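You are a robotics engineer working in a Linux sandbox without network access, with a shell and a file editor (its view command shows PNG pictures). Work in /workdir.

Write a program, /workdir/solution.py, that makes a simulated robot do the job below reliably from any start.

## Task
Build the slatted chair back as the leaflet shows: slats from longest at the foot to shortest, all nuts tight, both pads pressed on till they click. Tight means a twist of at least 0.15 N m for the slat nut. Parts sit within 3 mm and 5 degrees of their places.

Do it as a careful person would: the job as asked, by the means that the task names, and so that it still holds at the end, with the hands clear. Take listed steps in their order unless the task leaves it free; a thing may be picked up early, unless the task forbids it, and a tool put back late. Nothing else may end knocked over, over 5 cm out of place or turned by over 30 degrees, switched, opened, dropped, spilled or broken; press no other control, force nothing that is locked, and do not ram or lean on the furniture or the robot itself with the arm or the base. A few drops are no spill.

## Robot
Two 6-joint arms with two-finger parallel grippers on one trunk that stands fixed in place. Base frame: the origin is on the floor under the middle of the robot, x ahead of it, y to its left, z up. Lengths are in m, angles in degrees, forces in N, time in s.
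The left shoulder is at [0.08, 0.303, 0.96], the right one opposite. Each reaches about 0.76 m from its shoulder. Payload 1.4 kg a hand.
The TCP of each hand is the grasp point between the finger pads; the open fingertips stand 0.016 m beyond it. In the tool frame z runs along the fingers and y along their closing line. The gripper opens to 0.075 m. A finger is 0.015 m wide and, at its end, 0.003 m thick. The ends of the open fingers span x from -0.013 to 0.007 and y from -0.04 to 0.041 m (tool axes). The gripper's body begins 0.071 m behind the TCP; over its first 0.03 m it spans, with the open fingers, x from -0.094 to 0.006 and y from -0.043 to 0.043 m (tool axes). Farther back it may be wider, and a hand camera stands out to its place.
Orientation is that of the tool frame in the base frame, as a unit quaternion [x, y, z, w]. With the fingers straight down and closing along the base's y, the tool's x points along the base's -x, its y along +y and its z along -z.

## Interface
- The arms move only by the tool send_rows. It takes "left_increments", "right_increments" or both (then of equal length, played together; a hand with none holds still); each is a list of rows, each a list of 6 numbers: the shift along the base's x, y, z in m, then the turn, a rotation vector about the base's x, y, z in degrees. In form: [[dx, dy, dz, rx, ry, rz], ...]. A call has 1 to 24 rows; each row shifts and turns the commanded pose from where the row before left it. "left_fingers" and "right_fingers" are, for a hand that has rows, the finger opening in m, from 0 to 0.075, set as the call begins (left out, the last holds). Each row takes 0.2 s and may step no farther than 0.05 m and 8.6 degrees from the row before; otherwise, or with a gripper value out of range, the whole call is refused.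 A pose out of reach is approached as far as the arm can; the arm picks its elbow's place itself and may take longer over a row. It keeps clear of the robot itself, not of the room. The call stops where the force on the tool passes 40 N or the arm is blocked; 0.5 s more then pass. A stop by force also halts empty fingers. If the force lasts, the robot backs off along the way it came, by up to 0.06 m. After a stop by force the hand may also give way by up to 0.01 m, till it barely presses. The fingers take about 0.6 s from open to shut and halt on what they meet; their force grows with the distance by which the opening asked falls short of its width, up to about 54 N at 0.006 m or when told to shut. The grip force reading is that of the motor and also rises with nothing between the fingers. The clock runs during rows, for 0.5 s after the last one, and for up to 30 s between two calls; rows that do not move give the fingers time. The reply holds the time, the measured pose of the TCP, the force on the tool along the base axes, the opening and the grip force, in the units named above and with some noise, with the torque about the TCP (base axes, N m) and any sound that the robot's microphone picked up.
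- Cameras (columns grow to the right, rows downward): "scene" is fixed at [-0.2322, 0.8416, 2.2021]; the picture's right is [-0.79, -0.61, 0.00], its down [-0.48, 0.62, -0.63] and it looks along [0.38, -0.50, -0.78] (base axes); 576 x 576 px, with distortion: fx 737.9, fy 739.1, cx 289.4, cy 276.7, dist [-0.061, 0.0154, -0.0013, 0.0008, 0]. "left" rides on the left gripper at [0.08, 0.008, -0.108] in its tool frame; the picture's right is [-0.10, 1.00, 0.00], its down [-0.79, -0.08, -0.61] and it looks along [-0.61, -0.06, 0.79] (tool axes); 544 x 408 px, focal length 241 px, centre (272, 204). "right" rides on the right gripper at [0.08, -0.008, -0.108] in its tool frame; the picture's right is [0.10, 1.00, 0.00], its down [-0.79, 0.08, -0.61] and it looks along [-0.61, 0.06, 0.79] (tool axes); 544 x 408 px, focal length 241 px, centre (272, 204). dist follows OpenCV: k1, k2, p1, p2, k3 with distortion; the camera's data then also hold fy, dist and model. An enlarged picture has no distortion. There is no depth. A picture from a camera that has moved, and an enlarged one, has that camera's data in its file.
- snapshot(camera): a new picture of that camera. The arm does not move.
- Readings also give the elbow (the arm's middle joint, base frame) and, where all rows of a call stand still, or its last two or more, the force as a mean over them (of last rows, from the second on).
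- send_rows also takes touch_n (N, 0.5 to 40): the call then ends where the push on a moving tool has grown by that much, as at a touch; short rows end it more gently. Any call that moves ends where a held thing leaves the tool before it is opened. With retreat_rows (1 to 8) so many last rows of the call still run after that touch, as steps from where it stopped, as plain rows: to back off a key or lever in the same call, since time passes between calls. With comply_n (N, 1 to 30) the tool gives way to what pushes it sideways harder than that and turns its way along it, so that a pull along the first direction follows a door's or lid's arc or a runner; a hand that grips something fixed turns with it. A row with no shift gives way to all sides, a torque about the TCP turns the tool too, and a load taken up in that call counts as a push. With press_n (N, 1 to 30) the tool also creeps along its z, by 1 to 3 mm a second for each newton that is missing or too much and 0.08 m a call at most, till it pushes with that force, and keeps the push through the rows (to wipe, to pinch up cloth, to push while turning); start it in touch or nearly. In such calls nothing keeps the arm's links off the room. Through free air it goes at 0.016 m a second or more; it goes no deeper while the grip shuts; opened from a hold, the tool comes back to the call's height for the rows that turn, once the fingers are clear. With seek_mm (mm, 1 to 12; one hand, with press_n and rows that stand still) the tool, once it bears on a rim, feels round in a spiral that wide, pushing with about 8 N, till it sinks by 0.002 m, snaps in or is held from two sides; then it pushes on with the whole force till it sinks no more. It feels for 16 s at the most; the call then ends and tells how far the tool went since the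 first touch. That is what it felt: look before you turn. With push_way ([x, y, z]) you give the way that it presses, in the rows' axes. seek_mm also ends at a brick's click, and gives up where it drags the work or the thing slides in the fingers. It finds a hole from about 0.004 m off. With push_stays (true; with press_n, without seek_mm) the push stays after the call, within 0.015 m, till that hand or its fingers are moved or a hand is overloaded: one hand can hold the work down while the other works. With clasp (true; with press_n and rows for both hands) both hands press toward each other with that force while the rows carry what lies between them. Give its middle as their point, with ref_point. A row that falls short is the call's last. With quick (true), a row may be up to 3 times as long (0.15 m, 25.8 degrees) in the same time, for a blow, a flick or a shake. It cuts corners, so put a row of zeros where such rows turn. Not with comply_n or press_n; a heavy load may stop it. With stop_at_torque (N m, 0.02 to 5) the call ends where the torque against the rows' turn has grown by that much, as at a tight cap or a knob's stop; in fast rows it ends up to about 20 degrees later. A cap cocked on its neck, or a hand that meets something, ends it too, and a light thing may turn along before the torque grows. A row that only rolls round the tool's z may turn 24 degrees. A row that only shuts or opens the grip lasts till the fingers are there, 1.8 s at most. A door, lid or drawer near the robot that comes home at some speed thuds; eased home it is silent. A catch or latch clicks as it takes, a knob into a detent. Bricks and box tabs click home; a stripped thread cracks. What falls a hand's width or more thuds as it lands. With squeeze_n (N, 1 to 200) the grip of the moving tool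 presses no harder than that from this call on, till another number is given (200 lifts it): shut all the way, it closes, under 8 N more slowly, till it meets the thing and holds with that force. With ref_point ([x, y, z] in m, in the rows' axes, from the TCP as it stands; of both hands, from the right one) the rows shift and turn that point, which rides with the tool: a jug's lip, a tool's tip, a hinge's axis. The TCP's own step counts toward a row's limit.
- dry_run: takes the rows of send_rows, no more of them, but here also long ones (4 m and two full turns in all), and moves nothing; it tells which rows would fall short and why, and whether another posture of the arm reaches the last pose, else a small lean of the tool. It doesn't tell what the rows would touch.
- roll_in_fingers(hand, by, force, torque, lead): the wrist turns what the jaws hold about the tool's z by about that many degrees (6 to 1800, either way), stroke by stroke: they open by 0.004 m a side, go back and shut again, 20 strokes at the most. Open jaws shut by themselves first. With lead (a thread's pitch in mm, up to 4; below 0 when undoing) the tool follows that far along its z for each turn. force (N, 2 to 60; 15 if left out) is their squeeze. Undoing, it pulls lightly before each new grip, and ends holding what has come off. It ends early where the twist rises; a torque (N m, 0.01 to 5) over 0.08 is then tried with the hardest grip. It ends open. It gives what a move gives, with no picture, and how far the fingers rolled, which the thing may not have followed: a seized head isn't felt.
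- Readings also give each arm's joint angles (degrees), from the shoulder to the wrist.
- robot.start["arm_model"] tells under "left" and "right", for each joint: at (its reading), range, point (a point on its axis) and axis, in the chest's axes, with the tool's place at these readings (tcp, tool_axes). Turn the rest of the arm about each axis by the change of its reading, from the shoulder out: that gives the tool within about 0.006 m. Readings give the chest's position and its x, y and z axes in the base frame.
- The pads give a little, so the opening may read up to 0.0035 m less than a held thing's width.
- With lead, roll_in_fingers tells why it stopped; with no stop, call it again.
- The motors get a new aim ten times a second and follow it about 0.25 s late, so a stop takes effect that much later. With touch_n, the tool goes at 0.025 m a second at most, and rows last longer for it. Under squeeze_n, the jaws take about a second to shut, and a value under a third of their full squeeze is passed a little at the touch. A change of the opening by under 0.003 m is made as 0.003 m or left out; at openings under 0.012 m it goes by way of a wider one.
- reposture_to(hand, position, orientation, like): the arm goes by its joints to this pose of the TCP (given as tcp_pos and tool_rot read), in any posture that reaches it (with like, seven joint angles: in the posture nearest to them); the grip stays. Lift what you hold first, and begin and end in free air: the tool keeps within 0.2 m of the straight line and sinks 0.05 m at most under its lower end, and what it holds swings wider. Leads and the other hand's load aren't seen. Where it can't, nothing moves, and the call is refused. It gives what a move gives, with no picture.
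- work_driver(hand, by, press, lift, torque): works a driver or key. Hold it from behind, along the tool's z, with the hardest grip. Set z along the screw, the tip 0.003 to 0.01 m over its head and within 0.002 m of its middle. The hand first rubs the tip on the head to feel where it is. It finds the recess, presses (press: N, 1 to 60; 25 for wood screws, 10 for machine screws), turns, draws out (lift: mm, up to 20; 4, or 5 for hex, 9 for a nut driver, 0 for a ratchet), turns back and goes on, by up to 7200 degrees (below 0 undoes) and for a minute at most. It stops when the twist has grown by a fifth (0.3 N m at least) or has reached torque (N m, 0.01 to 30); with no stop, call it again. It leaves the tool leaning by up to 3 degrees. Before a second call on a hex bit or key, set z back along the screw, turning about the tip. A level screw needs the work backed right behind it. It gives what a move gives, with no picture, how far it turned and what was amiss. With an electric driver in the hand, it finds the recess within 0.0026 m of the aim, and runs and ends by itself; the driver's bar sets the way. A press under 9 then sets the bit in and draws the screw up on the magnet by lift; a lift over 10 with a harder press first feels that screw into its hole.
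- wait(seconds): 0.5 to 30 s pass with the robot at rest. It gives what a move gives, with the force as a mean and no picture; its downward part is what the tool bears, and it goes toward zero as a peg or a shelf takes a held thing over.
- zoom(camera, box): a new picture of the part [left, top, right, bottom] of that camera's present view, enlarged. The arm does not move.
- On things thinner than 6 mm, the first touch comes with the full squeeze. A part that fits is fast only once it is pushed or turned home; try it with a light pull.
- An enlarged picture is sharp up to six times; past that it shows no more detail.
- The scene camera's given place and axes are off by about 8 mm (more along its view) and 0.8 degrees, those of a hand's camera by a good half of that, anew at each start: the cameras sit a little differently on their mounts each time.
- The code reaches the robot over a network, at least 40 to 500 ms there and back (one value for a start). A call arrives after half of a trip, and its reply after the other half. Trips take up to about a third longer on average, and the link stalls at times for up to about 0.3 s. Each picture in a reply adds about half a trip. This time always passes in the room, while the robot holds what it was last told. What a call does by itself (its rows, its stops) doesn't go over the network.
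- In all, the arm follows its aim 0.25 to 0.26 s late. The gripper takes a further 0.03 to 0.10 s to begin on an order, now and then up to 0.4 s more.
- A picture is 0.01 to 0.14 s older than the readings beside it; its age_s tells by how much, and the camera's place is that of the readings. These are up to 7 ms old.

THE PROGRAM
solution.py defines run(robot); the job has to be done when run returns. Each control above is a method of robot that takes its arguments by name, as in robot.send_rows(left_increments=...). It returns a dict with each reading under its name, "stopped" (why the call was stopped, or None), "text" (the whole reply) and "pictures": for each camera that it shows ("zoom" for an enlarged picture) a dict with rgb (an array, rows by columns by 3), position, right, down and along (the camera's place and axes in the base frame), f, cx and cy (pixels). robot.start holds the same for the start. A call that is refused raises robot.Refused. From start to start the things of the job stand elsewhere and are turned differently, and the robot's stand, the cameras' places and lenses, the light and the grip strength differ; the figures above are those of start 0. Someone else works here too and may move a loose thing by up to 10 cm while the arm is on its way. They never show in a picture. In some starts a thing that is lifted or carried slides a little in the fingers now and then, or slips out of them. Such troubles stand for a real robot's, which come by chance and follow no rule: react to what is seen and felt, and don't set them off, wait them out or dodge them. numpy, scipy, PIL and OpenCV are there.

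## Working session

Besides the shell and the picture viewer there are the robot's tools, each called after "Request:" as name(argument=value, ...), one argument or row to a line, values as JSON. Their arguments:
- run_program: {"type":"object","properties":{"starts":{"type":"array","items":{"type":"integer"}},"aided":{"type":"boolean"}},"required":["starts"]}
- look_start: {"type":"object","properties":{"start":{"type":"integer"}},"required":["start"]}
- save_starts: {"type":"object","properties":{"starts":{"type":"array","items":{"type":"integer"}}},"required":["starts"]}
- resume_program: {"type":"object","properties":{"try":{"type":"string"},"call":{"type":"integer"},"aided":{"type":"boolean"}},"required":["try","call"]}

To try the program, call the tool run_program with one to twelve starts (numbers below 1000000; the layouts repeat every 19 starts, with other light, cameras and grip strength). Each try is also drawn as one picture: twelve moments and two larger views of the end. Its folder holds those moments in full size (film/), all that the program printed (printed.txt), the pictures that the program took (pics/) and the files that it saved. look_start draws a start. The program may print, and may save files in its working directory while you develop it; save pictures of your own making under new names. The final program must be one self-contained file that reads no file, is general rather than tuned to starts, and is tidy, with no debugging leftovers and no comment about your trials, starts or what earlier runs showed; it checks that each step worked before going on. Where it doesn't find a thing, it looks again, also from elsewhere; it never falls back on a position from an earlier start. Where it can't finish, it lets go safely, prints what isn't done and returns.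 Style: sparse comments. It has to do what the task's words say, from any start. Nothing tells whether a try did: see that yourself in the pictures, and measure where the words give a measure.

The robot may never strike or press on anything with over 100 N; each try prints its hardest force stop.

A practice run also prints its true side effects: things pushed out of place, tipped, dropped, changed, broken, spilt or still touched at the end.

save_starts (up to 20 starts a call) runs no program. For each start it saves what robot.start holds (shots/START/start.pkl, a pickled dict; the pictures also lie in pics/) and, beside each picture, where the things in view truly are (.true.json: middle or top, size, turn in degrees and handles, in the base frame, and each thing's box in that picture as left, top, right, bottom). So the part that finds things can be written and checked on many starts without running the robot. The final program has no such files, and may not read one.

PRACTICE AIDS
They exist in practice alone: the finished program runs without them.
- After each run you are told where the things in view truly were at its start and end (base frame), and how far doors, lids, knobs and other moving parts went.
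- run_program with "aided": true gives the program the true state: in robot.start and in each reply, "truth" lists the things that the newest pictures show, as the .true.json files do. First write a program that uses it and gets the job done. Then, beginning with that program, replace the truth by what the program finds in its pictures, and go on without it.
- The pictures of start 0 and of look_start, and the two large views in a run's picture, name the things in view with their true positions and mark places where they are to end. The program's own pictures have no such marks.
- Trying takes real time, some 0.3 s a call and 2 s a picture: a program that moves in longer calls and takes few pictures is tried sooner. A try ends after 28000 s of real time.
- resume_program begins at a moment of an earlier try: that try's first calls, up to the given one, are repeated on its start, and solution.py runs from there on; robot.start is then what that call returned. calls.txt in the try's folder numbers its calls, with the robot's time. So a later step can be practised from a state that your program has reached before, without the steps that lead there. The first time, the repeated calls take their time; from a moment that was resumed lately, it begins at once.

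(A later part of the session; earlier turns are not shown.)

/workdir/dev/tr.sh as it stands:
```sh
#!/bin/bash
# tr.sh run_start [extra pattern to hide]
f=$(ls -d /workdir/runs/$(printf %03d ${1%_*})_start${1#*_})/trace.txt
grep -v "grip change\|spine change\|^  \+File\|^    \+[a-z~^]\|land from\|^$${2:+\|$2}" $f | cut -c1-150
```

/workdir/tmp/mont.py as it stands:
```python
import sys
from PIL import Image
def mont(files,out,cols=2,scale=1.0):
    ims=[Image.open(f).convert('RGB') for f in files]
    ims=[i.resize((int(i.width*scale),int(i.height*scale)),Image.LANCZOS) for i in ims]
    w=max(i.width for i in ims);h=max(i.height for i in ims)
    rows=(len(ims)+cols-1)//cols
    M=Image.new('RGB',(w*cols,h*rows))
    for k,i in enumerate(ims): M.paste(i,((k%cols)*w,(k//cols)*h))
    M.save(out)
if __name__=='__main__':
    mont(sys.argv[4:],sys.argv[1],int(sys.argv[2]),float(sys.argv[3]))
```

```bash
cd /workdir; cat src/d_arm.py; cat src/a_math.py
```

```text
class Trouble(Exception):
    """A step did not work."""


class Chain:
    """The arm as its motors read it."""

    def __init__(self, start, hand):
        model, chest = start['arm_model'][hand], np.round(start['chest position'], 3)
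        self.used = [j for j, axis in enumerate(model['axis']) if np.any(axis)]
        self.at = np.radians(model['at'])[self.used]
        self.low, self.high = np.radians(model['range'])[self.used].T
        self.point = np.array(model['point'])[self.used] + chest
        self.axis = unit(np.array(model['axis'])[self.used])
        self.tool = pose(Rotation.from_matrix(np.array(model['tool_axes']).T).as_matrix(), model['tcp'] + chest)

    def forward(self, q, jacobian=False):
        R, t, points, axes = np.eye(3), np.zeros(3), [], []
        for p, a, angle in zip(self.point, self.axis, q - self.at):
            points.append(R @ p + t)
            axes.append(R @ a)
            R = R @ rot(a * angle)
            t = points[-1] - R @ p
        T = pose(R, t) @ self.tool
        return (T, np.c_[np.cross(axes, T[:3, 3] - points), axes].T) if jacobian else T

    def solve(self, T, q):
        for k in range(20):
            F, J = self.forward(q, True)
            e = gap(T, F)
            if np.abs(e).max() < 1e-6:
                return q
            d = J.T @ np.linalg.solve(J @ J.T + 1e-7 * np.eye(6), e)
            q = q + d * min(1, .6 / np.abs(d).max())
            if q[2] < 20 * DEG and k > 4:
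                break
            q[2] = max(q[2], 20 * DEG)
        return None


class Arm:
    """One arm with its camera: where it truly is, and how to get it somewhere in spite of its friction."""
    BASE, JOINTS, MOUNT, SLACK = (slice(k, k + 6) for k in range(0, 24, 6))
    USUAL = np.r_[np.zeros(18), np.array([.12, 0, 0, 0, .12, .12]) * DEG]
    SPREAD = np.r_[[8 * MM] * 3, [1 * DEG] * 3, [2.5 * DEG] * 6, [5 * MM] * 3, [.6 * DEG] * 3,
                   np.array([.06, .02, .02, .03, .06, .06]) * DEG]

    def __init__(self, link, name):
        self.link, self.name, self.chain = link, name, Chain(link.reply, name)
        self.side = 1 if name == 'left' else -1
        self.mount = shift(80, 8 * self.side, -108) @ turn(z=5.6 * self.side) @ turn(y=-37.74) @ turn(z=90)
        self.eye, self.eye_doubt = self.mount.copy(), 8
        self.errors, self.wood = self.USUAL.copy(), np.array([-.25, -.07, 5.])
        self.q, self.aim = self.chain.at.copy(), self.chain.at.copy()
        self.play, self.way = np.zeros(6), np.zeros(6)
        self.bias, self.lag = np.zeros(6), np.array([.27, 1.1, .6, .55, .55, .5]) * DEG
        self.doubt = np.tile(np.diag([.3, .25]) ** 2, (6, 1, 1))
        self.kick = np.full((2, 6), .2 * DEG)
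        self.held = self.grip = self.first_grip = None
        self.astray = True
        self.read(link.reply)

    def read(self, reply):
        def value(key):
            return np.array(reply[f'{self.name}_{key}'])
        q = np.radians(value('joint angles'))[self.chain.used]
        F, J = self.chain.forward(q, True)
        W = np.repeat([.1 * MM, .05 * DEG], 3) ** -2.
        miss = gap(pose(Rotation.from_quat(value('tool_rot')).as_matrix(), value('tcp_pos')), F)
        q += np.linalg.solve((J.T * W) @ J + np.eye(6) / (.06 * DEG) ** 2, J.T @ (W * miss))
        self.q, self.play = q, np.clip(self.play + (q - self.q) / (.12 * DEG), -1, 1)
        self.width = float(value('gripper_width')) / MM
        self.force = np.array(reply.get(f'{self.name}_mean force', value('ft_force')))
        self.torque = value('torque')[2]

    def camera(self, q=None, play=None, errors=None):
        q, play = (self.q, self.play) if q is None else (q, play)
        x = self.errors if errors is None else errors
        flange = self.chain.forward(q + x[self.JOINTS] - x[self.SLACK] * play)
        return nudge(np.eye(4), x[self.BASE]) @ flange @ self.mount @ nudge(np.eye(4), x[self.MOUNT])

    def tool(self, q=None):
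        return self.camera(q, self.play) @ inv(self.eye)

    def joints(self, T, near=None, margin=0):
        """The motor angles that truly put the tool at T; None if it is out of reach."""
        x, chain = self.errors, self.chain
        flange = inv(nudge(np.eye(4), x[self.BASE])) @ T @ self.eye @ inv(self.mount @ nudge(np.eye(4), x[self.MOUNT]))
        offset = x[self.JOINTS] - x[self.SLACK] * self.play
        if near is None:
            dx, dy = (flange @ shift(z=-200))[:2, 3] - chain.point[0, :2]
            swing = np.arctan2(dy, dx) / DEG
            roll = (heading(flange @ turn(y=180)) - swing + 180) % 360 - 180
            if abs(roll) > 135 or np.hypot(dx, dy) > .6:
                return None
            near = np.radians([-swing * self.side, 45, 75, 60, 90, roll * self.side])
        q = chain.solve(flange, near + offset)
        if q is None:
            return None
        q -= offset
        x, y, z = (chain.forward(q) @ shift(-38, 0, -86))[:3, 3]
        from_trunk = norm(np.maximum([x - .11, abs(y) - .41, z - .865], 0)) / MM
        low = np.maximum(chain.low / DEG + 1.5, [-90, -24, 27, -90, 0, -180])
        high = np.minimum(chain.high / DEG - 1.5, 154)
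        room = np.minimum(q / DEG - low, high - q / DEG) / [1, 1, 2, 1, 1, 1]
        return q if room.min() > margin and from_trunk > 130 + 2 * margin else None

    def effort(self, T, margin):
        """How awkward it is to hold the tool at T."""
        x, y, z = move(T, np.outer([1, .75, .5], self.eye[:3, 3])).T
        behind_trunk = ((x < .175) & (np.abs(y) < .42) & (z < .87)).any()
        q = self.joints(T, margin=margin) if -.48 < T[2, 0] < .3 and abs(T[2, 1]) < .35 and not behind_trunk else None
        return np.inf if q is None else (q[5] / (130 * DEG)) ** 2 + (max(0, 55 - q[2] / DEG) / 25) ** 2

    def picture(self, call, **arguments):
        pictures = self.link.ask(call, camera=self.name, **arguments)['pictures']
        return View(pictures['zoom' if call == 'zoom' else self.name], self)

    def snapshot(self):
        view = self.picture('snapshot')
        self.wood = view.wood
        return view

    def zoom(self, wide, point, radius):
        P = move(inv(self.camera()), point)
        half = wide.size * np.clip(radius * MM * wide.f / max(P[2], .02) / wide.size[1], 1 / 12, 1 / 2.5)
        middle = np.clip(wide.project(P), half, wide.size - half)
        return self.picture('zoom', box=[int(v) for v in np.r_[middle - half, middle + half]])

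    def look(self, point, radius):
        wide = self.snapshot()
        return [wide, self.zoom(wide, point, radius)]

    def send(self, aims, fingers=None, **options):
        aims = np.clip(aims, self.chain.low + DEG, self.chain.high - DEG)
        frames = [self.chain.forward(q) for q in [self.aim, *aims]]
        rows = [(gap(B, A) / np.repeat([1, DEG], 3)).tolist() for A, B in itertools.pairwise(frames)]
        if fingers is not None:
            options[f'{self.name}_fingers'] = float(np.clip(fingers * MM, 0, .075))
        reply = self.link.call('send_rows', **{f'{self.name}_increments': rows}, **options)
        arrived = not reply['stopped'] and 'out of reach' not in reply['text']
        self.aim = aims[-1] if arrived else self.q + self.bias
        self.astray |= not arrived
        if 'now the measured one' in reply['text']:
            for arm in self.link.arms:
                arm.aim, arm.astray = arm.q, True
        return arrived

    def rest(self, rows=3, **options):
        return self.send([self.aim] * rows, **options)

    def steps(self, a, b, mm):
        e = gap(self.chain.forward(b), self.chain.forward(a))
        size = max(norm(e[:3]) / MM, norm(e[3:]) / DEG * 5, np.abs(b - a).max() / DEG * 3.5)
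        n = max(1, int(np.ceil(size / mm)))
        return [a + (b - a) * (k + 1) / n for k in range(n)]

    def follow(self, path, speed=38, still=3, free=True, wait=0, **options):
        """Run through the joint angles of path, aiming beyond them by as much as friction holds each joint back."""
        aims, last = [self.aim] + [self.q + self.bias] * wait, self.q
        for q in path:
            moving = np.abs(q - last) > .03 * DEG
            self.way = np.where(moving, np.sign(q - last), self.way)
            ahead = self.bias + self.lag * self.way * np.where(moving, 1, .6)
            if np.abs(last + ahead - aims[-1]).max() > .6 * DEG:
                aims += self.steps(aims[-1], last + ahead, 38)
            aims += self.steps(aims[-1], q + ahead, speed)
            before, last = last, q
        aims = aims[1:] + aims[-1:] * still
        if not all(self.send(part, **options) for part in np.array_split(aims, (len(aims) + 23) // 24)):
            return False
        if free and still > 1 and not self.astray:
            self.learn(before)
        return True

    def learn(self, before):
        """Update each joint's friction and sag from where it came to rest."""
        for j in np.where((self.q - before) * self.way > .1 * DEG)[0]:
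            h, P = np.array([1, self.way[j]]), self.doubt[j] + np.diag([.04, .015]) ** 2
            miss, variance = self.aim[j] - self.q[j] - self.bias[j] - self.lag[j] * self.way[j], h @ P @ h + .2 ** 2
            gain = P @ h / variance * ((miss / DEG) ** 2 < 9 * variance)
            self.doubt[j] = P - np.outer(gain, h @ P)
            self.bias[j] = np.clip(self.bias[j] + gain[0] * miss, -.45 * DEG, .45 * DEG)
            self.lag[j] = np.clip(self.lag[j] + gain[1] * miss, .1 * DEG, 3 * DEG)

    def reset(self):
        """Give the robot a known aim again; only in free air."""
        aim, like = self.q + self.bias, np.zeros(7)
        T, like[self.chain.used] = self.chain.forward(aim), aim / DEG
        self.link.call('reposture_to', hand=self.name, position=T[:3, 3].tolist(), like=like.tolist(),
                       orientation=Rotation.from_matrix(T[:3, :3]).as_quat().tolist())
        self.aim, self.astray = aim, False

    def line(self, start, T):
        """Joint angles along the straight line from the angles start to the pose T."""
        end = self.joints(T)
        if end is None:
            raise Trouble(f'the {self.name} hand does not reach')
        first, path = self.tool(start), []
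        n = int(max(norm(T[:3, 3] - first[:3, 3]) / .075, np.abs(end - start).max() / (21 * DEG))) + 1
        for t in np.arange(1, n) / n:
            q = start + t * (end - start)
            straight = self.joints(pose(self.tool(q)[:3, :3], first[:3, 3] + t * (T - first)[:3, 3]), q)
            path.append(q if straight is None else straight)
        return path + [end]

    def go(self, *poses, **options):
        path = [self.q]
        for T in poses:
            path += self.line(path[-1], T)
        return self.follow(path[1:], **options)

    def jacobian(self, grip):
        here = self.tool() @ grip
        return np.array([gap(self.tool(self.q + 1e-3 * d) @ grip, here) for d in np.eye(6)]).T / 1e-3

    def pulse(self, step, start):
        """Turn joints by less than friction allows in a steady move, with a brief pull."""
        way, before, centre = np.sign(step), self.q, np.r_[start[:3], self.q[3:]] + self.bias
        j = (way > 0).astype(int), np.arange(6)
        self.way = np.zeros(6)
        self.send([centre + way * (self.lag + self.kick[j]) + 2.5 * step, centre])
        short = way * (step - self.q + before)
        self.kick[j] = np.minimum(self.kick[j] + np.clip(short, -.15 * DEG, .2 * DEG), 1.2 * DEG)

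    def land(self, T, grip, beyond=3, within=.22):
        """Aim with the wrist, then lower the point grip of the tool through T with the shoulder alone."""
        start = self.q
        for tolerance in within + np.linspace(0, .28, 10):
            e, J = gap(T, self.tool() @ grip), self.jacobian(grip)
            miss, step = e - J[:, 1] * e[2] / J[2, 1], np.zeros(6)
            square = abs(miss[5]) < 4 * within * DEG
            if (square and norm(miss[:2]) < tolerance * MM) or np.abs(self.q - start)[3:5].max() > 3 * DEG:
                break
            axes, joints = ([0, 1, 2], [1, 3, 4]) if square else ([0, 1, 2, 5], [1, 3, 4, 5])
            step[joints] = np.linalg.solve(J[np.ix_(axes, joints)], e[axes])
            step[1] = 0
            self.pulse(np.clip(step, -.8 * DEG, .8 * DEG) * (np.abs(step) > .04 * DEG), start)
        self.way = np.zeros(6)
        self.follow([self.q + np.eye(6)[1] * (e[2] - beyond * MM) / J[2, 1]], speed=2.5, still=2, free=False)

    def sink(self, T, grip, within, newtons):
        """Lower the point grip of the tool with the shoulder until it is within so many mm of T or bears down."""
        last = np.inf
        for _ in range(7):
            short = (self.tool() @ grip - T)[2, 3]
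            if short < within * MM or self.force[2] > newtons:
                break
            at_rest, last = last - short < .5 * MM, short
            self.send([self.aim - np.eye(6)[1] * at_rest * .7 * short / self.jacobian(grip)[2, 1]] * 3)

    def settle(self, T, within):
        """Make up for what the last move fell short of the tool pose T."""
        if norm((self.tool() - T)[:3, 3]) > 1.5 * within * MM:
            self.land(T, np.eye(4), 0, within)
        self.sink(T, np.eye(4), 1.5 * within, 6)

    def press(self, newtons, until_click=False):
        """Push straight down, harder and harder, until the hand bears with this force."""
        while self.force[2] < newtons and not (until_click and self.link.clicks):
            deeper = self.joints(shift(z=-np.clip(newtons - self.force[2], 4, 9)) @ self.tool(self.aim), self.aim)
            if deeper is None or (self.tool() - self.tool(deeper))[2, 3] > .12:
                return
            if not self.send(self.steps(self.aim, deeper, 4.6) + [deeper] * 2):
                raise Trouble(f'the {self.name} arm was stopped while it pressed')


class Link:
    """Passes calls to the robot, keeps the arms' readings fresh and listens for clicks."""

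    def __init__(self, robot):
        self.robot, self.reply, self.clicks = robot, robot.start, 0
        self.arms = [Arm(self, name) for name in ('left', 'right')]

    def ask(self, name, **arguments):
        try:
            reply = getattr(self.robot, name)(**arguments)
        except self.robot.Refused as refusal:
            raise Trouble(f'the robot refused: {refusal}') from refusal
        self.clicks += len(re.findall('heard:.*(snap|click)', reply['text']))
        return reply

    def call(self, name, **arguments):
        self.reply = self.ask(name, **arguments)
        for arm in self.arms:
            arm.read(self.reply)
        return self.reply
"""Builds the slatted chair back: buffers, slats, nuts and pads, in the order of the leaflet.

Both arms are first calibrated on views of the spine. Each part is then found with a hand camera by fitting its edges,
seen again in the fingers, lowered onto its post and checked on its seat.
Poses are 4 x 4 matrices in metres; plain numbers are millimetres and degrees unless they carry MM or DEG.
"""
import contextlib
import itertools
import re
from dataclasses import dataclass

import cv2
import numpy as np
from scipy.spatial import ConvexHull
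from scipy.spatial.transform import Rotation

MM = 1e-3
DEG = np.pi / 180
UP = np.array([0., 0., 1.])


def rot(v):
    return cv2.Rodrigues(np.array(v, float))[0]


def rotvec(R):
    return Rotation.from_matrix(R).as_rotvec()


def unit(v):
    return v / (np.linalg.norm(v, axis=-1, keepdims=True) + 1e-12)


def pose(R=np.eye(3), p=(0, 0, 0)):
    T = np.eye(4)
    T[:3, :3], T[:3, 3] = R, p
    return T


def shift(x=0, y=0, z=0):
    return pose(p=np.array([x, y, z]) * MM)


def turn(x=0, y=0, z=0):
    return pose(rot(np.array([x, y, z]) * DEG))


def inv(T):
    return pose(T[:3, :3].T, -T[:3, :3].T @ T[:3, 3])


def move(T, P):
    return P @ T[:3, :3].T + T[:3, 3]


def nudge(T, x):
    """T shifted by x[:3] and turned about its own origin by x[3:], both in the parent's axes."""
    return pose(rot(x[3:6]) @ T[:3, :3], T[:3, 3] + x[:3])


def gap(A, B):
    """The nudge that takes B to A."""
    return np.r_[A[:3, 3] - B[:3, 3], rotvec(A[:3, :3] @ B[:3, :3].T)]


def norm(v):
    return float(np.linalg.norm(v))


def heading(T):
    return np.arctan2(T[1, 0] - T[0, 1], T[0, 0] + T[1, 1]) / DEG


def slope(T):
    return np.arccos(np.clip(T[2, 2], -1, 1)) / DEG


def level(T):
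    return pose(p=T[:3, 3]) @ turn(z=heading(T))


def down(yaw=0, tilt=0, lean=0):
    """Fingers down; tilt swings their tips forward, lean along the closing line."""
    return turn(z=yaw) @ turn(x=lean) @ turn(y=180 - tilt)


def spread(R, mm, deg):
    """Covariance of a pose from its deviations along the axes R."""
    B = np.kron(np.eye(2), R[:3, :3])
    return B @ np.diag(np.r_[np.ones(3) * mm * MM, np.ones(3) * deg * DEG] ** 2) @ B.T
```

```bash
cd /workdir; cat src/e_parts.py
```

```text
@dataclass(eq=False)
class Kind:
    """A sort of part; lengths in mm.

    centre is the height at which it is gripped; middle and rest are the usual heights of its outline and its bottom
    above the table. It looks the same when turned by period, and may come to lie at one of its slopes.
    The fingers close along one of its yaws, at one of offsets along it, with their ends one of tips above its bottom.
    """
    name: str
    shape: Shape
    colour: str
    size: tuple
    centre: float
    middle: float
    rest: float
    period: int
    slopes: tuple = ()
    squeeze: float = 200
    yaws: tuple = (0, 180)
    leans: tuple = (0,)
    tips: tuple = (2.5,)
    offsets: tuple = (0,)

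    @property
    def long(self):
        return self.size[0] > 100

    def width(self, grip):
        return self.size[int(abs(grip[1, 0]) < .7)]

    def tumbled(self, T):
        """The poses about T in which it may lie when it is not flat."""
        ways, spins = ((0, 180), (0,)) if self.long else (range(0, 360, 30), (0, self.period / 2))
        return [T @ shift(z=self.centre) @ turn(z=way) @ turn(x=angle) @ turn(z=spin) @ shift(z=-self.centre)
                for angle in self.slopes for way in ways for spin in spins]

    def grips(self, T, table):
        """The ways to take it at T: a cost, the tool pose, and its pose in the tool frame once the fingers are shut."""
        centred, floor = T @ shift(z=self.centre), self.shape.lowest(T)
        for yaw, lean, tips, offset in itertools.product(self.yaws, self.leans, self.tips, self.offsets):
            across = (T @ turn(z=yaw))[:3, 1]
            rise = np.arcsin(np.clip(across[2], -1, 1)) / DEG
            lean, way = np.clip(rise + lean, -18, 18), np.arctan2(-across[0], across[1]) / DEG
            if abs(lean - rise) > 25 or (tips < 0 and floor < table + 15 * MM):
                continue
            squared = nudge(centred, np.r_[0, 0, 0, turn(z=way)[:3, 0] * (lean - rise) * DEG]) @ shift(z=-self.centre)
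            squared[2, 3] += max(0, floor - self.shape.lowest(squared))
            for tilt in TILTS:
                R = down(way, tilt, lean)
                dip = 6 * np.sin(abs(tilt) * DEG) + (self.width(inv(R) @ T) / 2 + 7) * np.sin(abs(lean) * DEG)
                depth = min(self.centre - tips, ((centred[2, 3] - floor) / MM - tips - dip) / -R[2, 2])
                tool = pose(p=(centred @ shift(offset))[:3, 3]) @ R @ shift(z=depth - 16)
                grip = inv(tool) @ squared
                cost = (tilt ** 2 + (180 - slope(grip)) ** 2) / 600 + abs(lean - rise) / 6 + abs(lean) / 12
                yield cost + (tips - self.tips[0]) / 4 + abs(offset) / 6, tool, grip


TILTS = (0, 8, -8, 15, -16, 21, 27)
SPINE = Kind('spine', spine_shape(), 'grey', (363, 56), 8, 14, 0, 360, leans=(0, -5, 5), tips=(4,))
BUFFER = Kind('buffer', buffer_shape(), 'black', (36, 32), 6, 11, 3, 180, (25, 50, 90), 20, (0, 90, 180, 270))
NUT = Kind('nut', nut_shape(), 'grey', (25, 25), 9, 24, 13, 45, (25, 51, 90), 30, range(0, 360, 45), (0, -5, 5), (3.5,))
PAD = Kind('pad', pad_shape(), 'black', (74, 52), 15, 27, 9, 180, (20, 40), 30, leans=range(-15, 16, 3), tips=(3,))
SLATS = [Kind(f'{name} slat', slat_shape(length, keys), 'teal', (length, 40), 3.3, 32, 21, 180, (20, 40),
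              tips=(-4, .7, 2.5), offsets=(0, -42, 42))
         for name, length, keys in (('extra long', 320, (-KEY_AT, KEY_AT)), ('long', 284, ()), ('medium', 248, ()),
                                    ('short', 212, ()))]


@dataclass(eq=False)
class Step:
    """One part and its seat on the spine, or on the part of the step base.

    The part meets its post travel mm above the seat and, until it is fastened, stands proud mm above it.
    rests are places on the spine where it can wait for a new grip; under is the step whose part it fastens.
    """
    name: str
    kind: Kind
    seat: np.ndarray
    travel: float
    rests: list
    proud: int = 0
    base: 'Step' = None
    under: 'Step' = None


def leaflet():
    slat, nut, pad = BAR_TOP + BUFFER_HEIGHT, SLAT_TOP + 1, KEY_FOOT + 1

    def on_slats(places, out, rise, yaw):
        incline = (bow(out + 20) - bow(out - 20)) / 40 / DEG
        return [shift(x, 0, SLAT_TOP) @ turn(z=90 * way) @ shift(out, 0, rise) @ turn(y=-incline) @ turn(z=yaw)
                for x in places for way in (-1, 1)]
    on_bar = [shift(x + 40, 0, BAR_TOP) @ turn(z=yaw) for x in POSTS[:3] for yaw in (0, 90)]
    on_foot = [shift(-161, 0, FOOT_TOP) @ turn(z=90)]
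    across_slats = on_slats(POSTS[1:3] + 40, 43, 1, 90)
    beside_studs = on_slats(POSTS[1:], 36, .2, 0)
    buffers = [Step(f'buffer {k + 1}', BUFFER, shift(x, 0, BAR_TOP), POST_TOP - BAR_TOP, on_bar)
               for k, x in enumerate(POSTS)]
    slats = [Step(kind.name, kind, shift(x, 0, slat) @ turn(z=90), POST_TOP - slat, on_foot)
             for kind, x in zip(SLATS, POSTS)]
    nuts = [Step(f'nut {k + 1}', NUT, shift(x, 0, nut), STUD_TOP - nut, beside_studs, 6, under=slats[k])
            for k, x in enumerate(POSTS)]
    pads = [Step(f'pad {k + 1}', PAD, shift(x, 0, pad), KEY_TOP - pad, across_slats, 2, slats[0])
            for k, x in enumerate((KEY_AT, -KEY_AT))]
    return buffers + slats + nuts + pads


def recognise(views, kind, T, reach, others, fresh=False):
    """The best fit of a part within about reach mm of T, or None; fresh if T comes from its colour alone.

    others are the spine and what is on it.
    """
    def plausible(found):
        sunk = others[0][1][2, 3] - kind.shape.lowest(found.T)
        if found.count < 60 or found.score < (.58 if kind.long else .68) or sunk > (6 if kind.long else 12) * MM:
            return False
        trusted = not fresh and not kind.long and found.score > .72 and slope(found.T) < 20
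        return trusted or colours_agree(views, kind, found.T, others, 0 if fresh else .7)

    def best_of(guesses, height, roll, pitch):
        prior = spread(level(T), np.array([reach, reach, height]), np.array([roll, pitch, 10]))
        fits = [fit(views, kind.shape, guess, prior, others, (5, 3, 1.5, 1)) for guess in guesses]
        return best_fit(filter(plausible, fits))

    def slid(poses):
        return slide(views[0 if kind.long else -1], kind.shape, poses, reach, others)
    up, unsure = shift(z=kind.centre), fresh or slope(T) > 20
    upright = level(T @ up) @ inv(up) if slope(T) > 20 else T
    yaws = range(0, kind.period, 15) if kind is NUT or (unsure and not kind.long) else (-2, 0, 2) if unsure else (0,)
    guesses = [upright] + slid([upright @ turn(z=yaw) for yaw in yaws])[:3]
    doubt = 8 if unsure else 4
    best = best_of(guesses, doubt, *((.5, doubt / 2 if unsure else 1) if kind.long else (doubt, doubt)))
    if unsure and best.score < (.1 if kind.long else .8):
        tumbled = best_of([T] + slid(kind.tumbled(upright)), 8, 10, 10)
        if tumbled.score > best.score + .02 + slope(tumbled.T) / 1500:
            best = tumbled
    if best is NO_FIT:
        return None
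    if slope(best.T) > (45 if kind is PAD else 20):
        return best
    flat = best_of([along_sight(views[0], level(best.T @ up), ((T - best.T) @ up)[2, 3] / MM) @ inv(up)], 3, .4, .4)
    return flat if flat.score > best.score - (.025 if kind in (BUFFER, NUT) else .05) else best


def find_spine(view, table):
    """The spine, wholly in sight anywhere in a wide picture, however wrong the camera's pose still is."""
    (inside, _), (outside, _) = SPINE.shape.probes

    def share(colour, points, poses):
        return np.prod(view.probe(colour, np.array([move(T, points) for T in poses])), 0).mean(1)
    guesses = [pose(p=(patch - view.T)[:3, 3] * far) @ patch @ shift(along, across) @ turn(z=yaw + end)
               for patch in patches(view, SPINE, table, 3) for far in np.arange(-.25, .16, .05)
               for along in range(-75, 76, 15) for across in (-10, 0, 10) for yaw in (-4, 0, 4) for end in (0, 180)]
    if not guesses:
        return None
    scores = share('grey', inside, guesses) + share('table', outside, guesses)
    fits = [fit([view], SPINE.shape, guess, spread(np.eye(3), 20, 5), (), (10, 6, 4, 2, 1))
            for guess in slide(view, SPINE.shape, [guesses[k] for k in np.argsort(-scores)[:20]], 15)[:6]]
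    fits = [f for f in fits if f.score > .55 and share('grey', inside, [f.T]) > .7
            and share('table', outside, [f.T]) > .55]
    return max(fits, key=lambda f: f.score, default=None)


class Calibration:
    """Finds the true kinematics of both arms, and the spine, from views of the spine."""

    def __init__(self, arms, spine):
        self.arms, self.spine, self.sights, self.misfits = arms, level(spine), [], []
        self.covariance = np.diag(np.r_[Arm.SPREAD, Arm.SPREAD, [.03] * 3, .1] ** 2)

    def add(self, arm, view, found):
        """Take in one view, unless it is at odds with all that is known so far."""
        sight = arm, view.q, view.play, inv(view.T) @ found.T
        noise = np.linalg.inv(found.information + np.eye(6)) + spread(np.eye(3), .5, .12)
        e, J = self.jacobian(*sight)
        if e @ np.linalg.solve(J @ self.covariance @ J.T + noise, e) < 15 ** 2:
            self.sights.append((*sight, np.linalg.cholesky(np.linalg.inv(noise)).T))
            for _ in range(3):
                self.solve()

    def jacobian(self, arm, q, play, seen):
        """How the spine's place as seen, less its true place, changes with each unknown."""
        here, J, first = arm.camera(q, play) @ seen, np.zeros((6, 52)), 24 * self.arms.index(arm)
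        for k, d in enumerate(np.eye(24) * 1e-5):
            J[:, first + k] = gap(arm.camera(q, play, arm.errors + d) @ seen, here) / 1e-5
        J[[0, 1, 2, 5], range(48, 52)] = -1
        return gap(here, self.spine), J

    def solve(self):
        prior = np.r_[Arm.SPREAD, Arm.SPREAD, [1] * 4] ** -2.
        pull = prior * np.r_[np.ravel([Arm.USUAL - arm.errors for arm in self.arms]), np.zeros(4)]
        terms = [(weight @ e, weight @ J) for *sight, weight in self.sights for e, J in [self.jacobian(*sight)]]
        self.misfits = np.zeros(len(terms))
        for scale in (64, 64, 32, 16, 8, 6, 4, 4):
            trust = 1 / (1 + (self.misfits / scale) ** 4)
            self.covariance = np.linalg.inv(np.diag(prior) + sum(t * J.T @ J for t, (_, J) in zip(trust, terms)))
            step = self.covariance @ (pull - sum(t * J.T @ e for t, (e, J) in zip(trust, terms)))
            self.misfits = np.array([norm(e + J @ step) for e, J in terms])
        for k, arm in enumerate(self.arms):
            arm.errors = arm.errors + step[24 * k:24 * k + 24]
        self.spine = nudge(self.spine, np.r_[step[48:51], 0, 0, step[51]])

    def count(self, arm):
        """How many of this arm's views agree."""
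        return sum(sight[0] is arm and misfit < 8 for sight, misfit in zip(self.sights, self.misfits))

    def doubt(self, arm, q):
        """Covariance of where the spine will be seen from the joint angles q."""
        _, J = self.jacobian(arm, q, arm.play, inv(arm.camera(q, arm.play)) @ self.spine)
        return J @ self.covariance @ J.T


def fit_fingers(arm, views):
    """Find the fingers in pictures that were all taken at the present opening."""
    eye = arm.mount @ nudge(np.eye(4), np.r_[0, 0, 0, arm.errors[Arm.MOUNT][3:]])
    for view in views:
        view.T = eye
        view.cover(eye, arm.width, None)
    shape, prior = fingers_shape(arm.width), spread(np.eye(3), 6, .3)
    guesses = slide(views[0], shape, [shift(*d * np.array([.6, 0, -.8])) for d in (-10, -5, 0, 5, 10)], 14)[:2]
    found = best_fit(fit(views, shape, guess, prior, (), (4, 2, 1)) for guess in guesses)
    if found.score < .5:
        raise Trouble(f'the {arm.name} camera does not show its fingers')
    arm.eye, arm.eye_doubt = inv(found.T) @ eye, 1
```

```bash
cd /workdir; cat src/c_vision.py
```

```text
def ramp(x, a, b):
    return np.clip((x - a) / (b - a), 0, 1)


class View:
    """One picture, with the camera's true pose as far as it is known."""

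    def __init__(self, picture, arm):
        self.rgb = np.asarray(picture['rgb']).astype(np.float32)
        self.f, self.centre = picture['f'], np.array([picture['cx'], picture['cy']]) - .5
        self.size = np.array(self.rgb.shape[1::-1])
        self.smooth = cv2.GaussianBlur(np.sqrt(self.rgb + 4), (0, 0), .8)
        self.T, self.q, self.play = arm.camera(), arm.q, arm.play
        self.cover(arm.eye, arm.width, arm.eye_doubt)
        self.sort_colours(arm.wood)

    def cover(self, eye, width, margin):
        """Mask the gripper's body and, unless margin is None, its fingers."""
        self.mask = np.zeros(self.rgb.shape[:2], np.uint8)
        for rings in finger_pieces(width) if margin is not None else []:
            outline = cv2.convexHull(self.project(move(inv(eye), np.vstack(rings) * MM)).round().astype(np.int32))
            cv2.fillConvexPoly(self.mask, outline, 1)
            cv2.polylines(self.mask, [outline], True, 1, int(2 * margin * self.f / 130 + 3))
        self.mask[max(0, int(self.centre[1] + .33 * self.f)):] = 1

    def sort_colours(self, wood):
        """Rate each pixel against the table's colour, which is about wood."""
        logs = np.log(cv2.GaussianBlur(self.rgb, (0, 0), .7) + 4)
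        tint = np.dstack([logs[..., 2] - logs[..., 0], logs[..., 1] - logs[..., 0], logs[..., 1]])
        bright = tint[(self.mask == 0) & (tint[..., 2] > np.percentile(tint[..., 2], 50))]
        for width in (.2, .1):
            like = bright[(np.abs(bright[:, :2] - wood[:2]) < width).all(1)]
            if len(like) > 3000:
                wood = np.median(like, 0)
        self.wood = wood
        cool, green, light = np.moveaxis(tint - wood, 2, 0)
        teal = (ramp(green, .14, .22) * ramp(green - cool / 3, .05, .11)
                * ramp(cool - green, .45, .3) * ramp(cool - green, -.15, -.03))
        grey = ramp(cool, .1, .22) * ramp(green - .5 * cool, .2, .1) * ramp(cool, .75, .6) * ramp(light, -1, -.7)
        board, rough = ramp(cool, -.18, -.3), cv2.morphologyEx(light, cv2.MORPH_GRADIENT, np.ones((5, 5)))
        self.colour = {
            'teal': teal,
            'grey': grey * (1 - teal),
            'black': ramp(light, -.6, -1.1) * ramp(cool, -.3, -.1) * ramp(green, .5, .35),
            'board': board,
            'bare board': board * ramp(rough, .22, .14),
            'brass': ramp(cool, -.55, -.8),
            'table': ramp(np.abs(cool), .25, .15) * ramp(green, .2, .1) * ramp(light, -1.8, -1.4)}

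    def project(self, P):
        return self.f * P[..., :2] / np.maximum(P[..., 2:], 1e-3) + self.centre

    def free(self, uv, margin=3):
        inside = ((uv >= margin) & (uv < self.size - 1 - margin)).all(-1)
        ij = np.clip(uv, 0, self.size - 1).round().astype(int)
        return inside & (self.mask[ij[..., 1], ij[..., 0]] == 0)

    def shows(self, P):
        """Whether the world points P are all in sight, and from well above."""
        return self.free(self.project(move(inv(self.T), P))).all() and unit(self.T[:3, 3] - P.mean(0))[2] > .65

    def sample(self, uv, image=None):
        uv = uv.astype(np.float32)
        return cv2.remap(self.smooth if image is None else image, uv[..., 0], uv[..., 1], cv2.INTER_LINEAR,
                         borderMode=cv2.BORDER_REPLICATE)

    def probe(self, colour, P, ignored=0):
        """How much the world points P have this colour, and which of them are in sight."""
        uv = self.project(move(inv(self.T), P))
        value = self.sample(uv.reshape(-1, uv.shape[-2], 2), self.colour[colour] * (1 - ignored))
        return value.reshape(uv.shape[:-1]), self.free(uv, 1)

    def paint(self, layers):
        """An image in which each of the shapes, at its pose, has its value; later ones cover earlier ones."""
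        image = np.zeros_like(self.mask)
        for shape, T, value in layers:
            for corners in shape.corners:
                ahead = move(inv(self.T) @ T, corners)
                ahead[:, 2] = np.maximum(ahead[:, 2], .01)
                cv2.fillConvexPoly(image, cv2.convexHull(self.project(ahead).round().astype(np.int32)), int(value))
        return image

    def border(self, colour, shape, T):
        """How much of this colour is missing just inside the outline of a shape at T, and present just outside it."""
        inside, scale, shares = self.paint([(shape, T, 1)]), self.f * MM / norm((T - self.T)[:3, 3]), []
        for side, wanted in ((inside, 1), (1 - inside, 0)):
            apart = cv2.distanceTransform(side, cv2.DIST_L2, 3) - 1.5
            band = (apart > scale / 2) & (apart < 4.5 * scale) & (self.mask == 0)
            shares.append(np.abs(self.colour[colour][band] - wanted).sum() / max(band.sum(), 1))
        return shares

    @staticmethod
    def strength(step):
        grey = step.mean(-1)
        return np.sqrt(grey ** 2 + 3 * ((step - grey[..., None]) ** 2).sum(-1))

    def steps_across(self, uv, normal, reach, keep=4):
        """The strongest steps in colour along each normal: their offsets in pixels and their strengths."""
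        line = uv[:, None] + np.arange(-reach - 1, reach + 2)[:, None] * normal[:, None]
        along = normal[:, None, ::-1] * [1, -1]
        colours = sum(self.sample(line + t * along) for t in (-1.5, 0, 1.5)) / 3
        g = self.strength(colours[:, 2:] - colours[:, :-2]) * self.free(line[:, 1:-1], 1)
        before, here, after = g[:, :-2], g[:, 1:-1], g[:, 2:]
        peak = np.where((here >= before) & (here > after) & (before > 0) & (after > 0), here, 0)
        fine = np.clip(.5 * (before - after) / np.minimum(before - 2 * here + after, -1e-6), -.5, .5)
        k = np.argsort(-peak, 1)[:, :keep]
        return k + 1 - reach + np.take_along_axis(fine, k, 1), np.take_along_axis(peak, k, 1)

    def hidden(self, P, others, grow=1):
        hidden = np.zeros(len(P), bool)
        for shape, T in others:
            hidden[~hidden] = shape.hides(move(inv(T), self.T[:3, 3]), move(inv(T), P[~hidden]), grow)
        return hidden

    def edges(self, shape, T, others=()):
        """The edge points in sight of a shape at T: their indices, pixels, normals and pixels per mm."""
        C = inv(self.T) @ T
        i = np.where(shape.visible(inv(C)[:3, 3]))[0]
        P = move(C, shape.P[i])
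        uv, scale = self.project(P), self.f * MM / np.maximum(P[:, 2], .02)
        along = self.project(P + shape.D[i] @ C[:3, :3].T * MM) - uv
        ok = self.free(uv) & (P[:, 2] > .02) & (np.linalg.norm(along, axis=1) > .2 * scale)
        ok[ok] = ~self.hidden(move(T, shape.P[i[ok]]), others)
        return i[ok], uv[ok], unit(along[ok])[:, ::-1] * [1, -1], scale[ok]


@dataclass
class Fit:
    T: np.ndarray
    information: np.ndarray
    score: float
    count: int


NO_FIT = Fit(np.eye(4), np.zeros((6, 6)), 0, 0)


def best_fit(fits):
    return max(fits, key=lambda found: found.score, default=NO_FIT)


def fit(views, shape, T, prior, others=(), reaches=(3, 2, 1)):
    """Lay a shape's edges onto the pictures, starting from the pose T, whose covariance is prior."""
    guess, weight = T, np.linalg.inv(prior)
    for reach in reaches:
        found = []
        for view in views:
            i, uv, normal, scale = view.edges(shape, T, others)
            if len(i) > 2:
                offset, g = view.steps_across(uv, normal, int(min(60, 3 + 1.3 * reach * scale.max())))
                g = g ** 2 / (g ** 2 + .25 ** 2) * np.sqrt(g / (g.max(1, keepdims=True) + 1e-6))
                found.append((view, i, normal, (uv * normal).sum(1)[:, None] + offset, g, scale))
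        if not found:
            return Fit(guess, np.zeros((6, 6)), 0, 0)
        for width in reach * np.array([.6, .5, .4, .35, .3, .25]):
            H, b, hits = np.zeros((6, 6)), np.zeros(6), []
            for view, i, normal, target, g, scale in found:
                world = move(T, shape.P[i])
                P = move(inv(view.T), world)
                miss = target - (view.project(P) * normal).sum(1)[:, None]
                w = g * np.exp(-.5 * (miss / np.hypot(width * scale, .6)[:, None]) ** 2)
                w /= w.sum(1, keepdims=True) + .15
                G = np.c_[normal, -(normal * P[:, :2]).sum(1) / P[:, 2]] * (view.f / P[:, 2:]) @ view.T[:3, :3].T
                J = np.c_[G, np.cross(world - T[:3, 3], G)]
                trust = .25 / (np.hypot(.15 * scale, .4) ** 2 + (.3 * width * scale) ** 2)
                H += (J.T * (trust * w.sum(1))) @ J
                b += J.T @ (trust * (w * miss).sum(1))
                hits.append(w.sum(1)[shape.kind[i] != Shape.FAINT])
            T = nudge(T, np.linalg.solve(H + weight, b - weight @ gap(T, guess)))
    hits = np.concatenate(hits)
    return Fit(T, H, hits.sum() / max(len(hits), 1), len(hits))


def slide(view, shape, poses, reach, others=()):
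    """Slide each pose across the picture by up to reach mm onto the edges there; best first."""
    found = []
    for T in poses:
        i, uv, normal, scale = view.edges(shape, T, others)
        if len(i) < 12:
            continue
        some = np.linspace(0, len(i) - 1, min(len(i), 160)).astype(int)
        scale = np.median(scale)
        pitch = max(1., .6 * scale, reach * scale / 16)
        span = int(reach * scale / pitch) + 1
        shifts = np.mgrid[-span:span + 1, -span:span + 1].reshape(2, -1).T * pitch
        uv, step = uv[some] + shifts[:, None], max(1.2, .8 * pitch) * normal[some]
        g = view.strength(view.sample(uv + step) - view.sample(uv - step)) ** 2
        score = np.where(view.free(uv, 1), g / (g + .8 ** 2), .2).mean(1)
        found.append((score.max(), pose(p=view.T[:3, :2] @ shifts[np.argmax(score)] * MM / scale) @ T))
    return [T for _, T in sorted(found, key=lambda entry: -entry[0])]


def colour_shares(view, kind, poses, others=()):
    """For each pose and each group of probes, how well the colours agree; nan where the group is out of sight."""
    poses, shares = np.array(poses), []
    for points, wanted in kind.shape.probes:
        P = points @ poses[:, :3, :3].transpose(0, 2, 1) + poses[:, None, :3, 3]
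        value, seen = view.probe(kind.colour, P)
        seen &= ~view.hidden(P.reshape(-1, 3), others).reshape(seen.shape)
        share = ((1 - np.abs(value - wanted)) * seen).sum(1) / np.maximum(seen.sum(1), 1)
        shares.append(np.where(seen.sum(1) > 1, share + .15 * (1 - wanted), np.nan))
    return np.array(shares).T


def colour_match(view, kind, T, others=(), unseen=.7):
    return np.nan_to_num(colour_shares(view, kind, [T], others), nan=unseen).min()


def colours_agree(views, kind, T, others, unseen):
    """Whether a part at T has its colours; a small one that is not flat is told by its outline or its brass."""
    if kind.long and views[0].border(kind.colour, kind.shape, T)[0] > .07:
        return False
    if slope(T) < 15 or kind.long:
        return colour_match(views[0], kind, T, others, unseen) > .6
    if not colour_shares(views[0], kind, [T], others)[0, 0] > .5:
        return False
    brass = move(T, kind.shape.brass)
    if not len(brass):
        return views[-1].border(kind.colour, kind.shape, T)[1] < .35
    brass = brass[~views[-1].hidden(brass, [(kind.shape, T), *others], -.3)]
    return len(brass) < 8 or views[-1].probe('brass', brass)[0].sum() > 1


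def along_sight(view, T, rise):
    """The pose T moved along its line of sight until it is rise mm higher."""
    ray = (T - view.T)[:3, 3]
    return pose(p=ray / ray[2] * rise * MM) @ T


def centred(view, kind, T, pitch):
    """Tip a slat by pitch and slide it over its patch of colour until its hole and its ends agree."""
    ray = (T - view.T)[:3, 3]
    x, y, _ = T[:3, 0] - ray / ray[2] * np.tan(pitch * DEG)
    T = pose(p=T[:3, 3]) @ turn(z=np.arctan2(y, x) / DEG)
    poses = np.array([along_sight(view, T, rise) @ turn(z=yaw) @ turn(y=pitch)
                      for rise in (0, 6, 12, -6, -13, -20) for yaw in (0, -3, 3)])
    shifts = np.array([shift(along, across) for along in range(-60, 61, 3) for across in (-8, -4, 0, 4, 8)])
    poses = (poses[:, None] @ shifts).reshape(-1, 4, 4)
    closed, _ = view.probe(kind.colour, (poses @ shift(z=SLAT_HEIGHT))[:, :3, 3])
    scores = np.nan_to_num(colour_shares(view, kind, poses)).sum(1) - closed
    best = poses[scores > scores.max() - .05]
    return best[np.argmin(np.linalg.norm(best[:, :3, 3] - np.median(best[:, :3, 3], 0), axis=1))]


def patches(view, kind, table, most, ignored=0):
    """Poses on the table at which a patch of the right colour and outline lies."""
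    cell = 3 if kind.long else 2
    grid = np.mgrid[160:760:cell, -800:800:cell] * MM
    value, seen = view.probe(kind.colour, np.dstack([*grid, np.full(grid[0].shape, table + kind.middle * MM)]), ignored)
    value, seen = value * seen, seen.astype(np.float32)
    half = int(norm(kind.size) / 2 + 14) // cell
    x, y = np.mgrid[-half:half + 1, -half:half + 1] * cell
    scores, yaws = [], np.arange(0, min(kind.period, 180), 4 if kind.long else 45 if kind.size[0] < 40 else 15)
    for yaw in yaws * DEG:
        beyond = np.maximum(np.abs(x * np.cos(yaw) + y * np.sin(yaw)) - kind.size[0] / 2,
                            np.abs(y * np.cos(yaw) - x * np.sin(yaw)) - kind.size[1] / 2)
        means = []
        for zone in (beyond < -2, (beyond > 5) & (beyond < 13)):
            kernel = zone.astype(np.float32) / zone.sum()
            means.append(cv2.filter2D(value, -1, kernel) / np.maximum(cv2.filter2D(seen, -1, kernel), .7))
        scores.append(means[0] - means[1])
    reached = (np.hypot(grid[0] - .06, np.abs(grid[1]) - .3) < .64) & (grid[0] > .2)
    best, which, poses = np.max(scores, 0) * reached, np.argmax(scores, 0), []
    while len(poses) < most and best.max() > .25:
        i, j = np.unravel_index(np.argmax(best), best.shape)
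        poses.append(pose(p=[*grid[:, i, j], table + kind.rest * MM]) @ turn(z=yaws[which[i, j]]))
        apart = move(inv(poses[-1]), np.dstack([*grid, grid[0]]))[..., :2] / MM
        best[(np.abs(apart) < .75 * np.array(kind.size)).all(2)] = 0
    return poses
```

```bash
cd /workdir; bash dev/tr.sh 43_75 2>&1 | cut -c1-170 | head -70; cat dev/tt.py; cat dev/mont.py; ls runs/043_start75 | head -20
```

```text
   6   15.9 look left [410.   0.] from [326.07  50.13 906.87] yaw 1.1 slope 20.8
  35   98.4 look right [452.61  -6.04] from [365.82 -53.65 894.33] yaw -1.4 slope 20.8
  58  159.8 calibrated [451.07  -2.84 746.53] yaw -90.3 slope 0.0 [array([-1.65, -1.  ,  3.99, -0.48, -0.89, -0.35]), array([ 0.7 ,  0.08,  1.16,  0.7
  60  164.9 look right [356.53  -2.84] from [272.1  -49.09 918.24] yaw -1.2 slope 21.3
  64  175.8 pushed: miss [ 2.33  0.88  3.55  0.38 -0.39  0.2 ] force [0.03 0.19 0.75]
  65  177.7 landed    [ 1.7   0.4   2.57  0.29 -0.28  0.18] pulses 0 [-1.49 -1.14  0.24]
  68  182.2 grasp right miss [ 0.4  -0.83  0.59  0.04 -0.04  0.18] width 55.9
  69  187.5 pushed: miss [16.    1.01 -1.2   1.03 -2.69 -0.97] force [ 4.96  1.76 -0.97]
  70  189.4 pushed: miss [ 1.21  0.32 -0.47  0.04 -0.39 -0.03] force [ 2.34  1.65 -0.96]
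  73  193.7 pulled [332.63  -2.5  746.95] yaw -91.5 slope 0.2
  73  193.7 ===== buffer 1
  75  200.1 look right [ 451.07 -332.84] from [ 284.67 -326.62 1017.52] yaw 0.4 slope 20.3
  76  200.1 recognise buffer 0.80 n 516 [ 350.11 -261.06  748.98] yaw 112.4 slope 0.2 moved [  2.11   0.94  -0.56  -0.06   0.28 112.38]
  76  200.1 plan [ 350.11 -261.06  748.98] yaw 112.4 slope 0.2 cost 0.9 ('right', 'tool yaw 22 tilt 0 lean -0')
  79  205.5 recognise buffer 0.82 n 526 [ 350.71 -260.1   748.16] yaw 112.1 slope 0.2 moved [ 0.6   0.96 -0.81  0.06 -0.2  -0.32]
  79  205.5 plan [ 350.71 -260.1   748.16] yaw 112.1 slope 0.2 cost 0.9 ('right', 'tool yaw -68 tilt 8 lean 0')
  82  212.2 recognise buffer 0.82 n 516 [ 351.61 -261.5   748.19] yaw 112.4 slope 0.3 moved [ 0.9  -1.4   0.02  0.02 -0.09  0.32]
  82  212.2 plan [ 351.61 -261.5   748.19] yaw 112.4 slope 0.3 cost 0.8 ('right', 'tool yaw -68 tilt 8 lean 0')
  84  217.9 pushed: miss [ 1.37 -0.87  0.07 -0.03 -0.26 -0.12] force [0.17 0.26 0.8 ]
  85  220.3 grasp right miss [ 0.54 -0.6  -0.89  0.06 -0.02 -0.04] width 30.8
  88  223.0 insert right
  92  232.1 sight: part at [ 4.17 -3.22 58.96  0.01 -0.01]
  95  240.9 pushed: miss [ 1.05 -0.91  1.23  0.11 -0.28 -0.05] force [-0.03 -0.41  0.75]
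  97  240.9 sight: part at [ 0.6  -1.19  3.96  0.08 -0.28]
 101  248.3 landed    [-0.31 -0.37  1.36  0.32 -0.01 -0.35] pulses 3 [-0.69 -0.91  0.57]
 109  262.4 pushed: miss [ 0.74  1.16  7.18  0.49 -0.16 -0.24] force [-2.09 -2.68  2.08]
 111  262.4 sight: part at [ 0.65  1.77 -1.68  0.59  0.07]
 113  267.7 pushed: miss [-0.35 -0.9  -1.36 -0.1   0.26  0.1 ] force [ 2.37  2.86 -0.16]
 115  267.7 sight: part at [-0.83 -1.48  1.29 -0.38 -0.05]
 117  273.6 pushed: miss [ 0.25  1.39  1.16  0.03 -0.12  0.01] force [ 1.85  2.05 -0.19]
 119  273.6 sight: part at [ 0.53  1.69  7.96 -0.    0.06]
 123  281.2 landed    [ 0.55  0.49  2.5  -0.43  0.17  0.  ] pulses 3 [-0.15 -0.36  0.55]
 126  286.6 pushed: miss [ 0.24  0.31 -3.45 -0.02 -0.01  0.03] force [ 2.56  3.4  -0.35]
 128  286.6 sight: part at [ -0.36  -0.65 -11.73  -0.39   0.31]
 129  290.3 pushed: miss [ 0.29 -0.31  3.05 -0.07 -0.09  0.14] force [-0.21 -0.76  0.93]
 134  300.0 recognise buffer 0.79 n 398 [335.69  87.6  764.77] yaw -91.2 slope 0.1 moved [ 0.26  0.42  0.57 -0.1  -0.2   0.17]
 134  300.0 sits True [ 0.44  0.43  0.33 -0.1  -0.2   0.17]
 134  300.0 ===== buffer 2
 136  307.0 look right [ 451.07 -332.84] from [ 283.92 -323.18 1018.97] yaw 0.2 slope 20.6
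 137  307.0 recognise buffer 0.79 n 550 [ 368.17 -367.    748.56] yaw 61.1 slope 0.1 moved [ 0.17 -1.   -0.97 -0.09 -0.01 16.06]
 137  307.0 plan [ 368.17 -367.    748.56] yaw 61.1 slope 0.1 cost 0.5 ('right', 'tool yaw -29 tilt 0 lean -0')
 140  315.7 recognise buffer 0.81 n 524 [ 369.27 -368.87  749.09] yaw 61.2 slope 0.2 moved [ 1.1  -1.87  0.53 -0.15 -0.05  0.09]
 140  315.7 plan [ 369.27 -368.87  749.09] yaw 61.2 slope 0.2 cost 0.5 ('right', 'tool yaw -29 tilt 0 lean -0')
 142  321.5 pushed: miss [ 2.2  -1.26  1.65 -0.03 -0.34 -0.53] force [-0.16 -0.3   1.12]
 144  324.6 landed    [ 1.83 -0.84  1.48  0.11 -0.21 -0.49] pulses 1 [-0.64  0.42  0.99]
 145  327.1 grasp right miss [ 1.15 -0.49  0.84  0.21 -0.03 -0.5 ] width 34.6
 148  330.1 insert right
 151  336.0 sight: part at [-1.85  2.9  54.38 -0.67  0.47]
 154  344.4 pushed: miss [ 1.21  1.01  0.8   0.2  -0.29  0.18] force [-0.55 -0.39  0.51]
 156  344.4 sight: part at [ 1.37  0.13  4.75 -0.28  0.58]
 160  353.1 landed    [ 0.07 -0.01 -1.01  0.3   0.12  0.08] pulses 3 [-0.68 -0.9   1.08]
 161  355.5 pushed: miss [ 0.92 -0.52  0.65  0.19 -0.16 -0.05] force [-0.38 -0.31  0.82]
 163  355.5 sight: part at [ 0.94 -0.07 -8.62 -0.53  0.69]
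 164  359.4 pushed: miss [ 0.31  0.49  2.5   0.28 -0.35  0.04] force [-2.19 -2.17  1.39]
 169  366.2 recognise buffer 0.78 n 400 [333.82   6.01 764.2 ] yaw -91.0 slope 0.1 moved [-0.54  0.29  0.72 -0.05 -0.23  0.46]
 169  366.2 sits True [-0.04  0.32 -0.01 -0.05 -0.23  0.46]
 169  366.2 ===== buffer 3
 171  372.3 look right [ 451.07 -332.84] from [ 284.54 -323.   1020.72] yaw 0.2 slope 20.7
 172  372.3 recognise buffer 0.75 n 542 [ 444.13 -396.27  757.01] yaw 134.8 slope 0.5 moved [-5.87  1.73  7.48 -0.4  -0.2  -0.17]
 172  372.3 plan [ 444.13 -396.27  757.01] yaw 134.8 slope 0.5 cost 0.7 ('right', 'tool yaw -45 tilt 0 lean -0')
 175  381.0 recognise buffer 0.82 n 520 [ 442.57 -398.08  758.95] yaw 135.3 slope 0.3 moved [-1.55 -1.81  1.95  0.14  0.28  0.42]
 175  381.0 plan [ 442.57 -398.08  758.95] yaw 135.3 slope 0.3 cost 0.6 ('right', 'tool yaw -45 tilt 0 lean -0')
 177  386.7 pushed: miss [ 3.48  0.08  3.18 -0.33 -0.68 -0.06] force [0.11 0.39 0.98]
 179  390.0 landed    [ 2.02 -0.41  2.63 -0.53 -0.31 -0.07] pulses 1 [-1.41  0.9   0.5 ]
 182  395.4 grasp right miss [ 0.92 -0.03  0.43 -0.41  0.06 -0.06] width 30.8
 185  398.3 insert right
 189  406.8 sight: part at [ 3.83  0.18 54.8   0.62  0.07]
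 192  414.6 pushed: miss [ 1.77  0.55  1.48  0.4  -0.42 -0.14] force [ 0.2 -0.3  0.9]
 194  414.6 sight: part at [ 1.83 -0.06  5.81  0.29 -0.39]
 202  427.9 landed    [-0.42 -0.29 -0.71  0.11  0.42 -0.39] pulses 7 [-1.01 -1.17  0.95]
"""tt.py run regex [a b]: prints new true places of the things whose name matches"""
from lib import *
L=load(sys.argv[1]); seen={}; a,b=(int(sys.argv[3]),int(sys.argv[4])) if len(sys.argv)>3 else (0,10**9)
for i,(name,k,r) in enumerate(L[:b+1]):
    for t in r.get('truth',[]):
        if re.search(sys.argv[2],t['name']):
            c=np.r_[np.array(t['centre'])*1000,t['yaw']*(t['name']!='slat nut'),t['tilt']]; old=seen.setdefault(t['name'],[])
            if all(np.abs(c-o).max()>1.5 for o in old):
                old.append(c)
                if i>=a: print(i,t['name'],c.round(0).astype(int),t['foot_top_z'])
"""mont.py scale cols run:call ... -> tmp/a.png (plain pictures of those calls)"""
import sys
exec(open('/workdir/dev/lib.py').read())
scale,cols=float(sys.argv[1]),int(sys.argv[2]); ims=[]; R={}
for a in sys.argv[3:]:
    run_,calls=a.split(':'); r=R.setdefault(run_,Replay(run_))
    for c in calls.split(','):
        i=min(k for k in r.files if k>=int(c)); im=cv2.imread(r.files[i])[...,::-1]
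        im=cv2.resize(im,None,fx=scale,fy=scale,interpolation=cv2.INTER_AREA if scale<1 else cv2.INTER_CUBIC); im=(255*(im/255)**.75).astype(np.uint8)
        cv2.putText(im,f'{run_} {i}',(4,14),0,.5,(255,0,255),1); ims.append(im)
save(ims,cols)
calls.txt
checkpoints.txt
film
film.png
log.pkl
pics
printed.txt
solution.py
trace.txt
```

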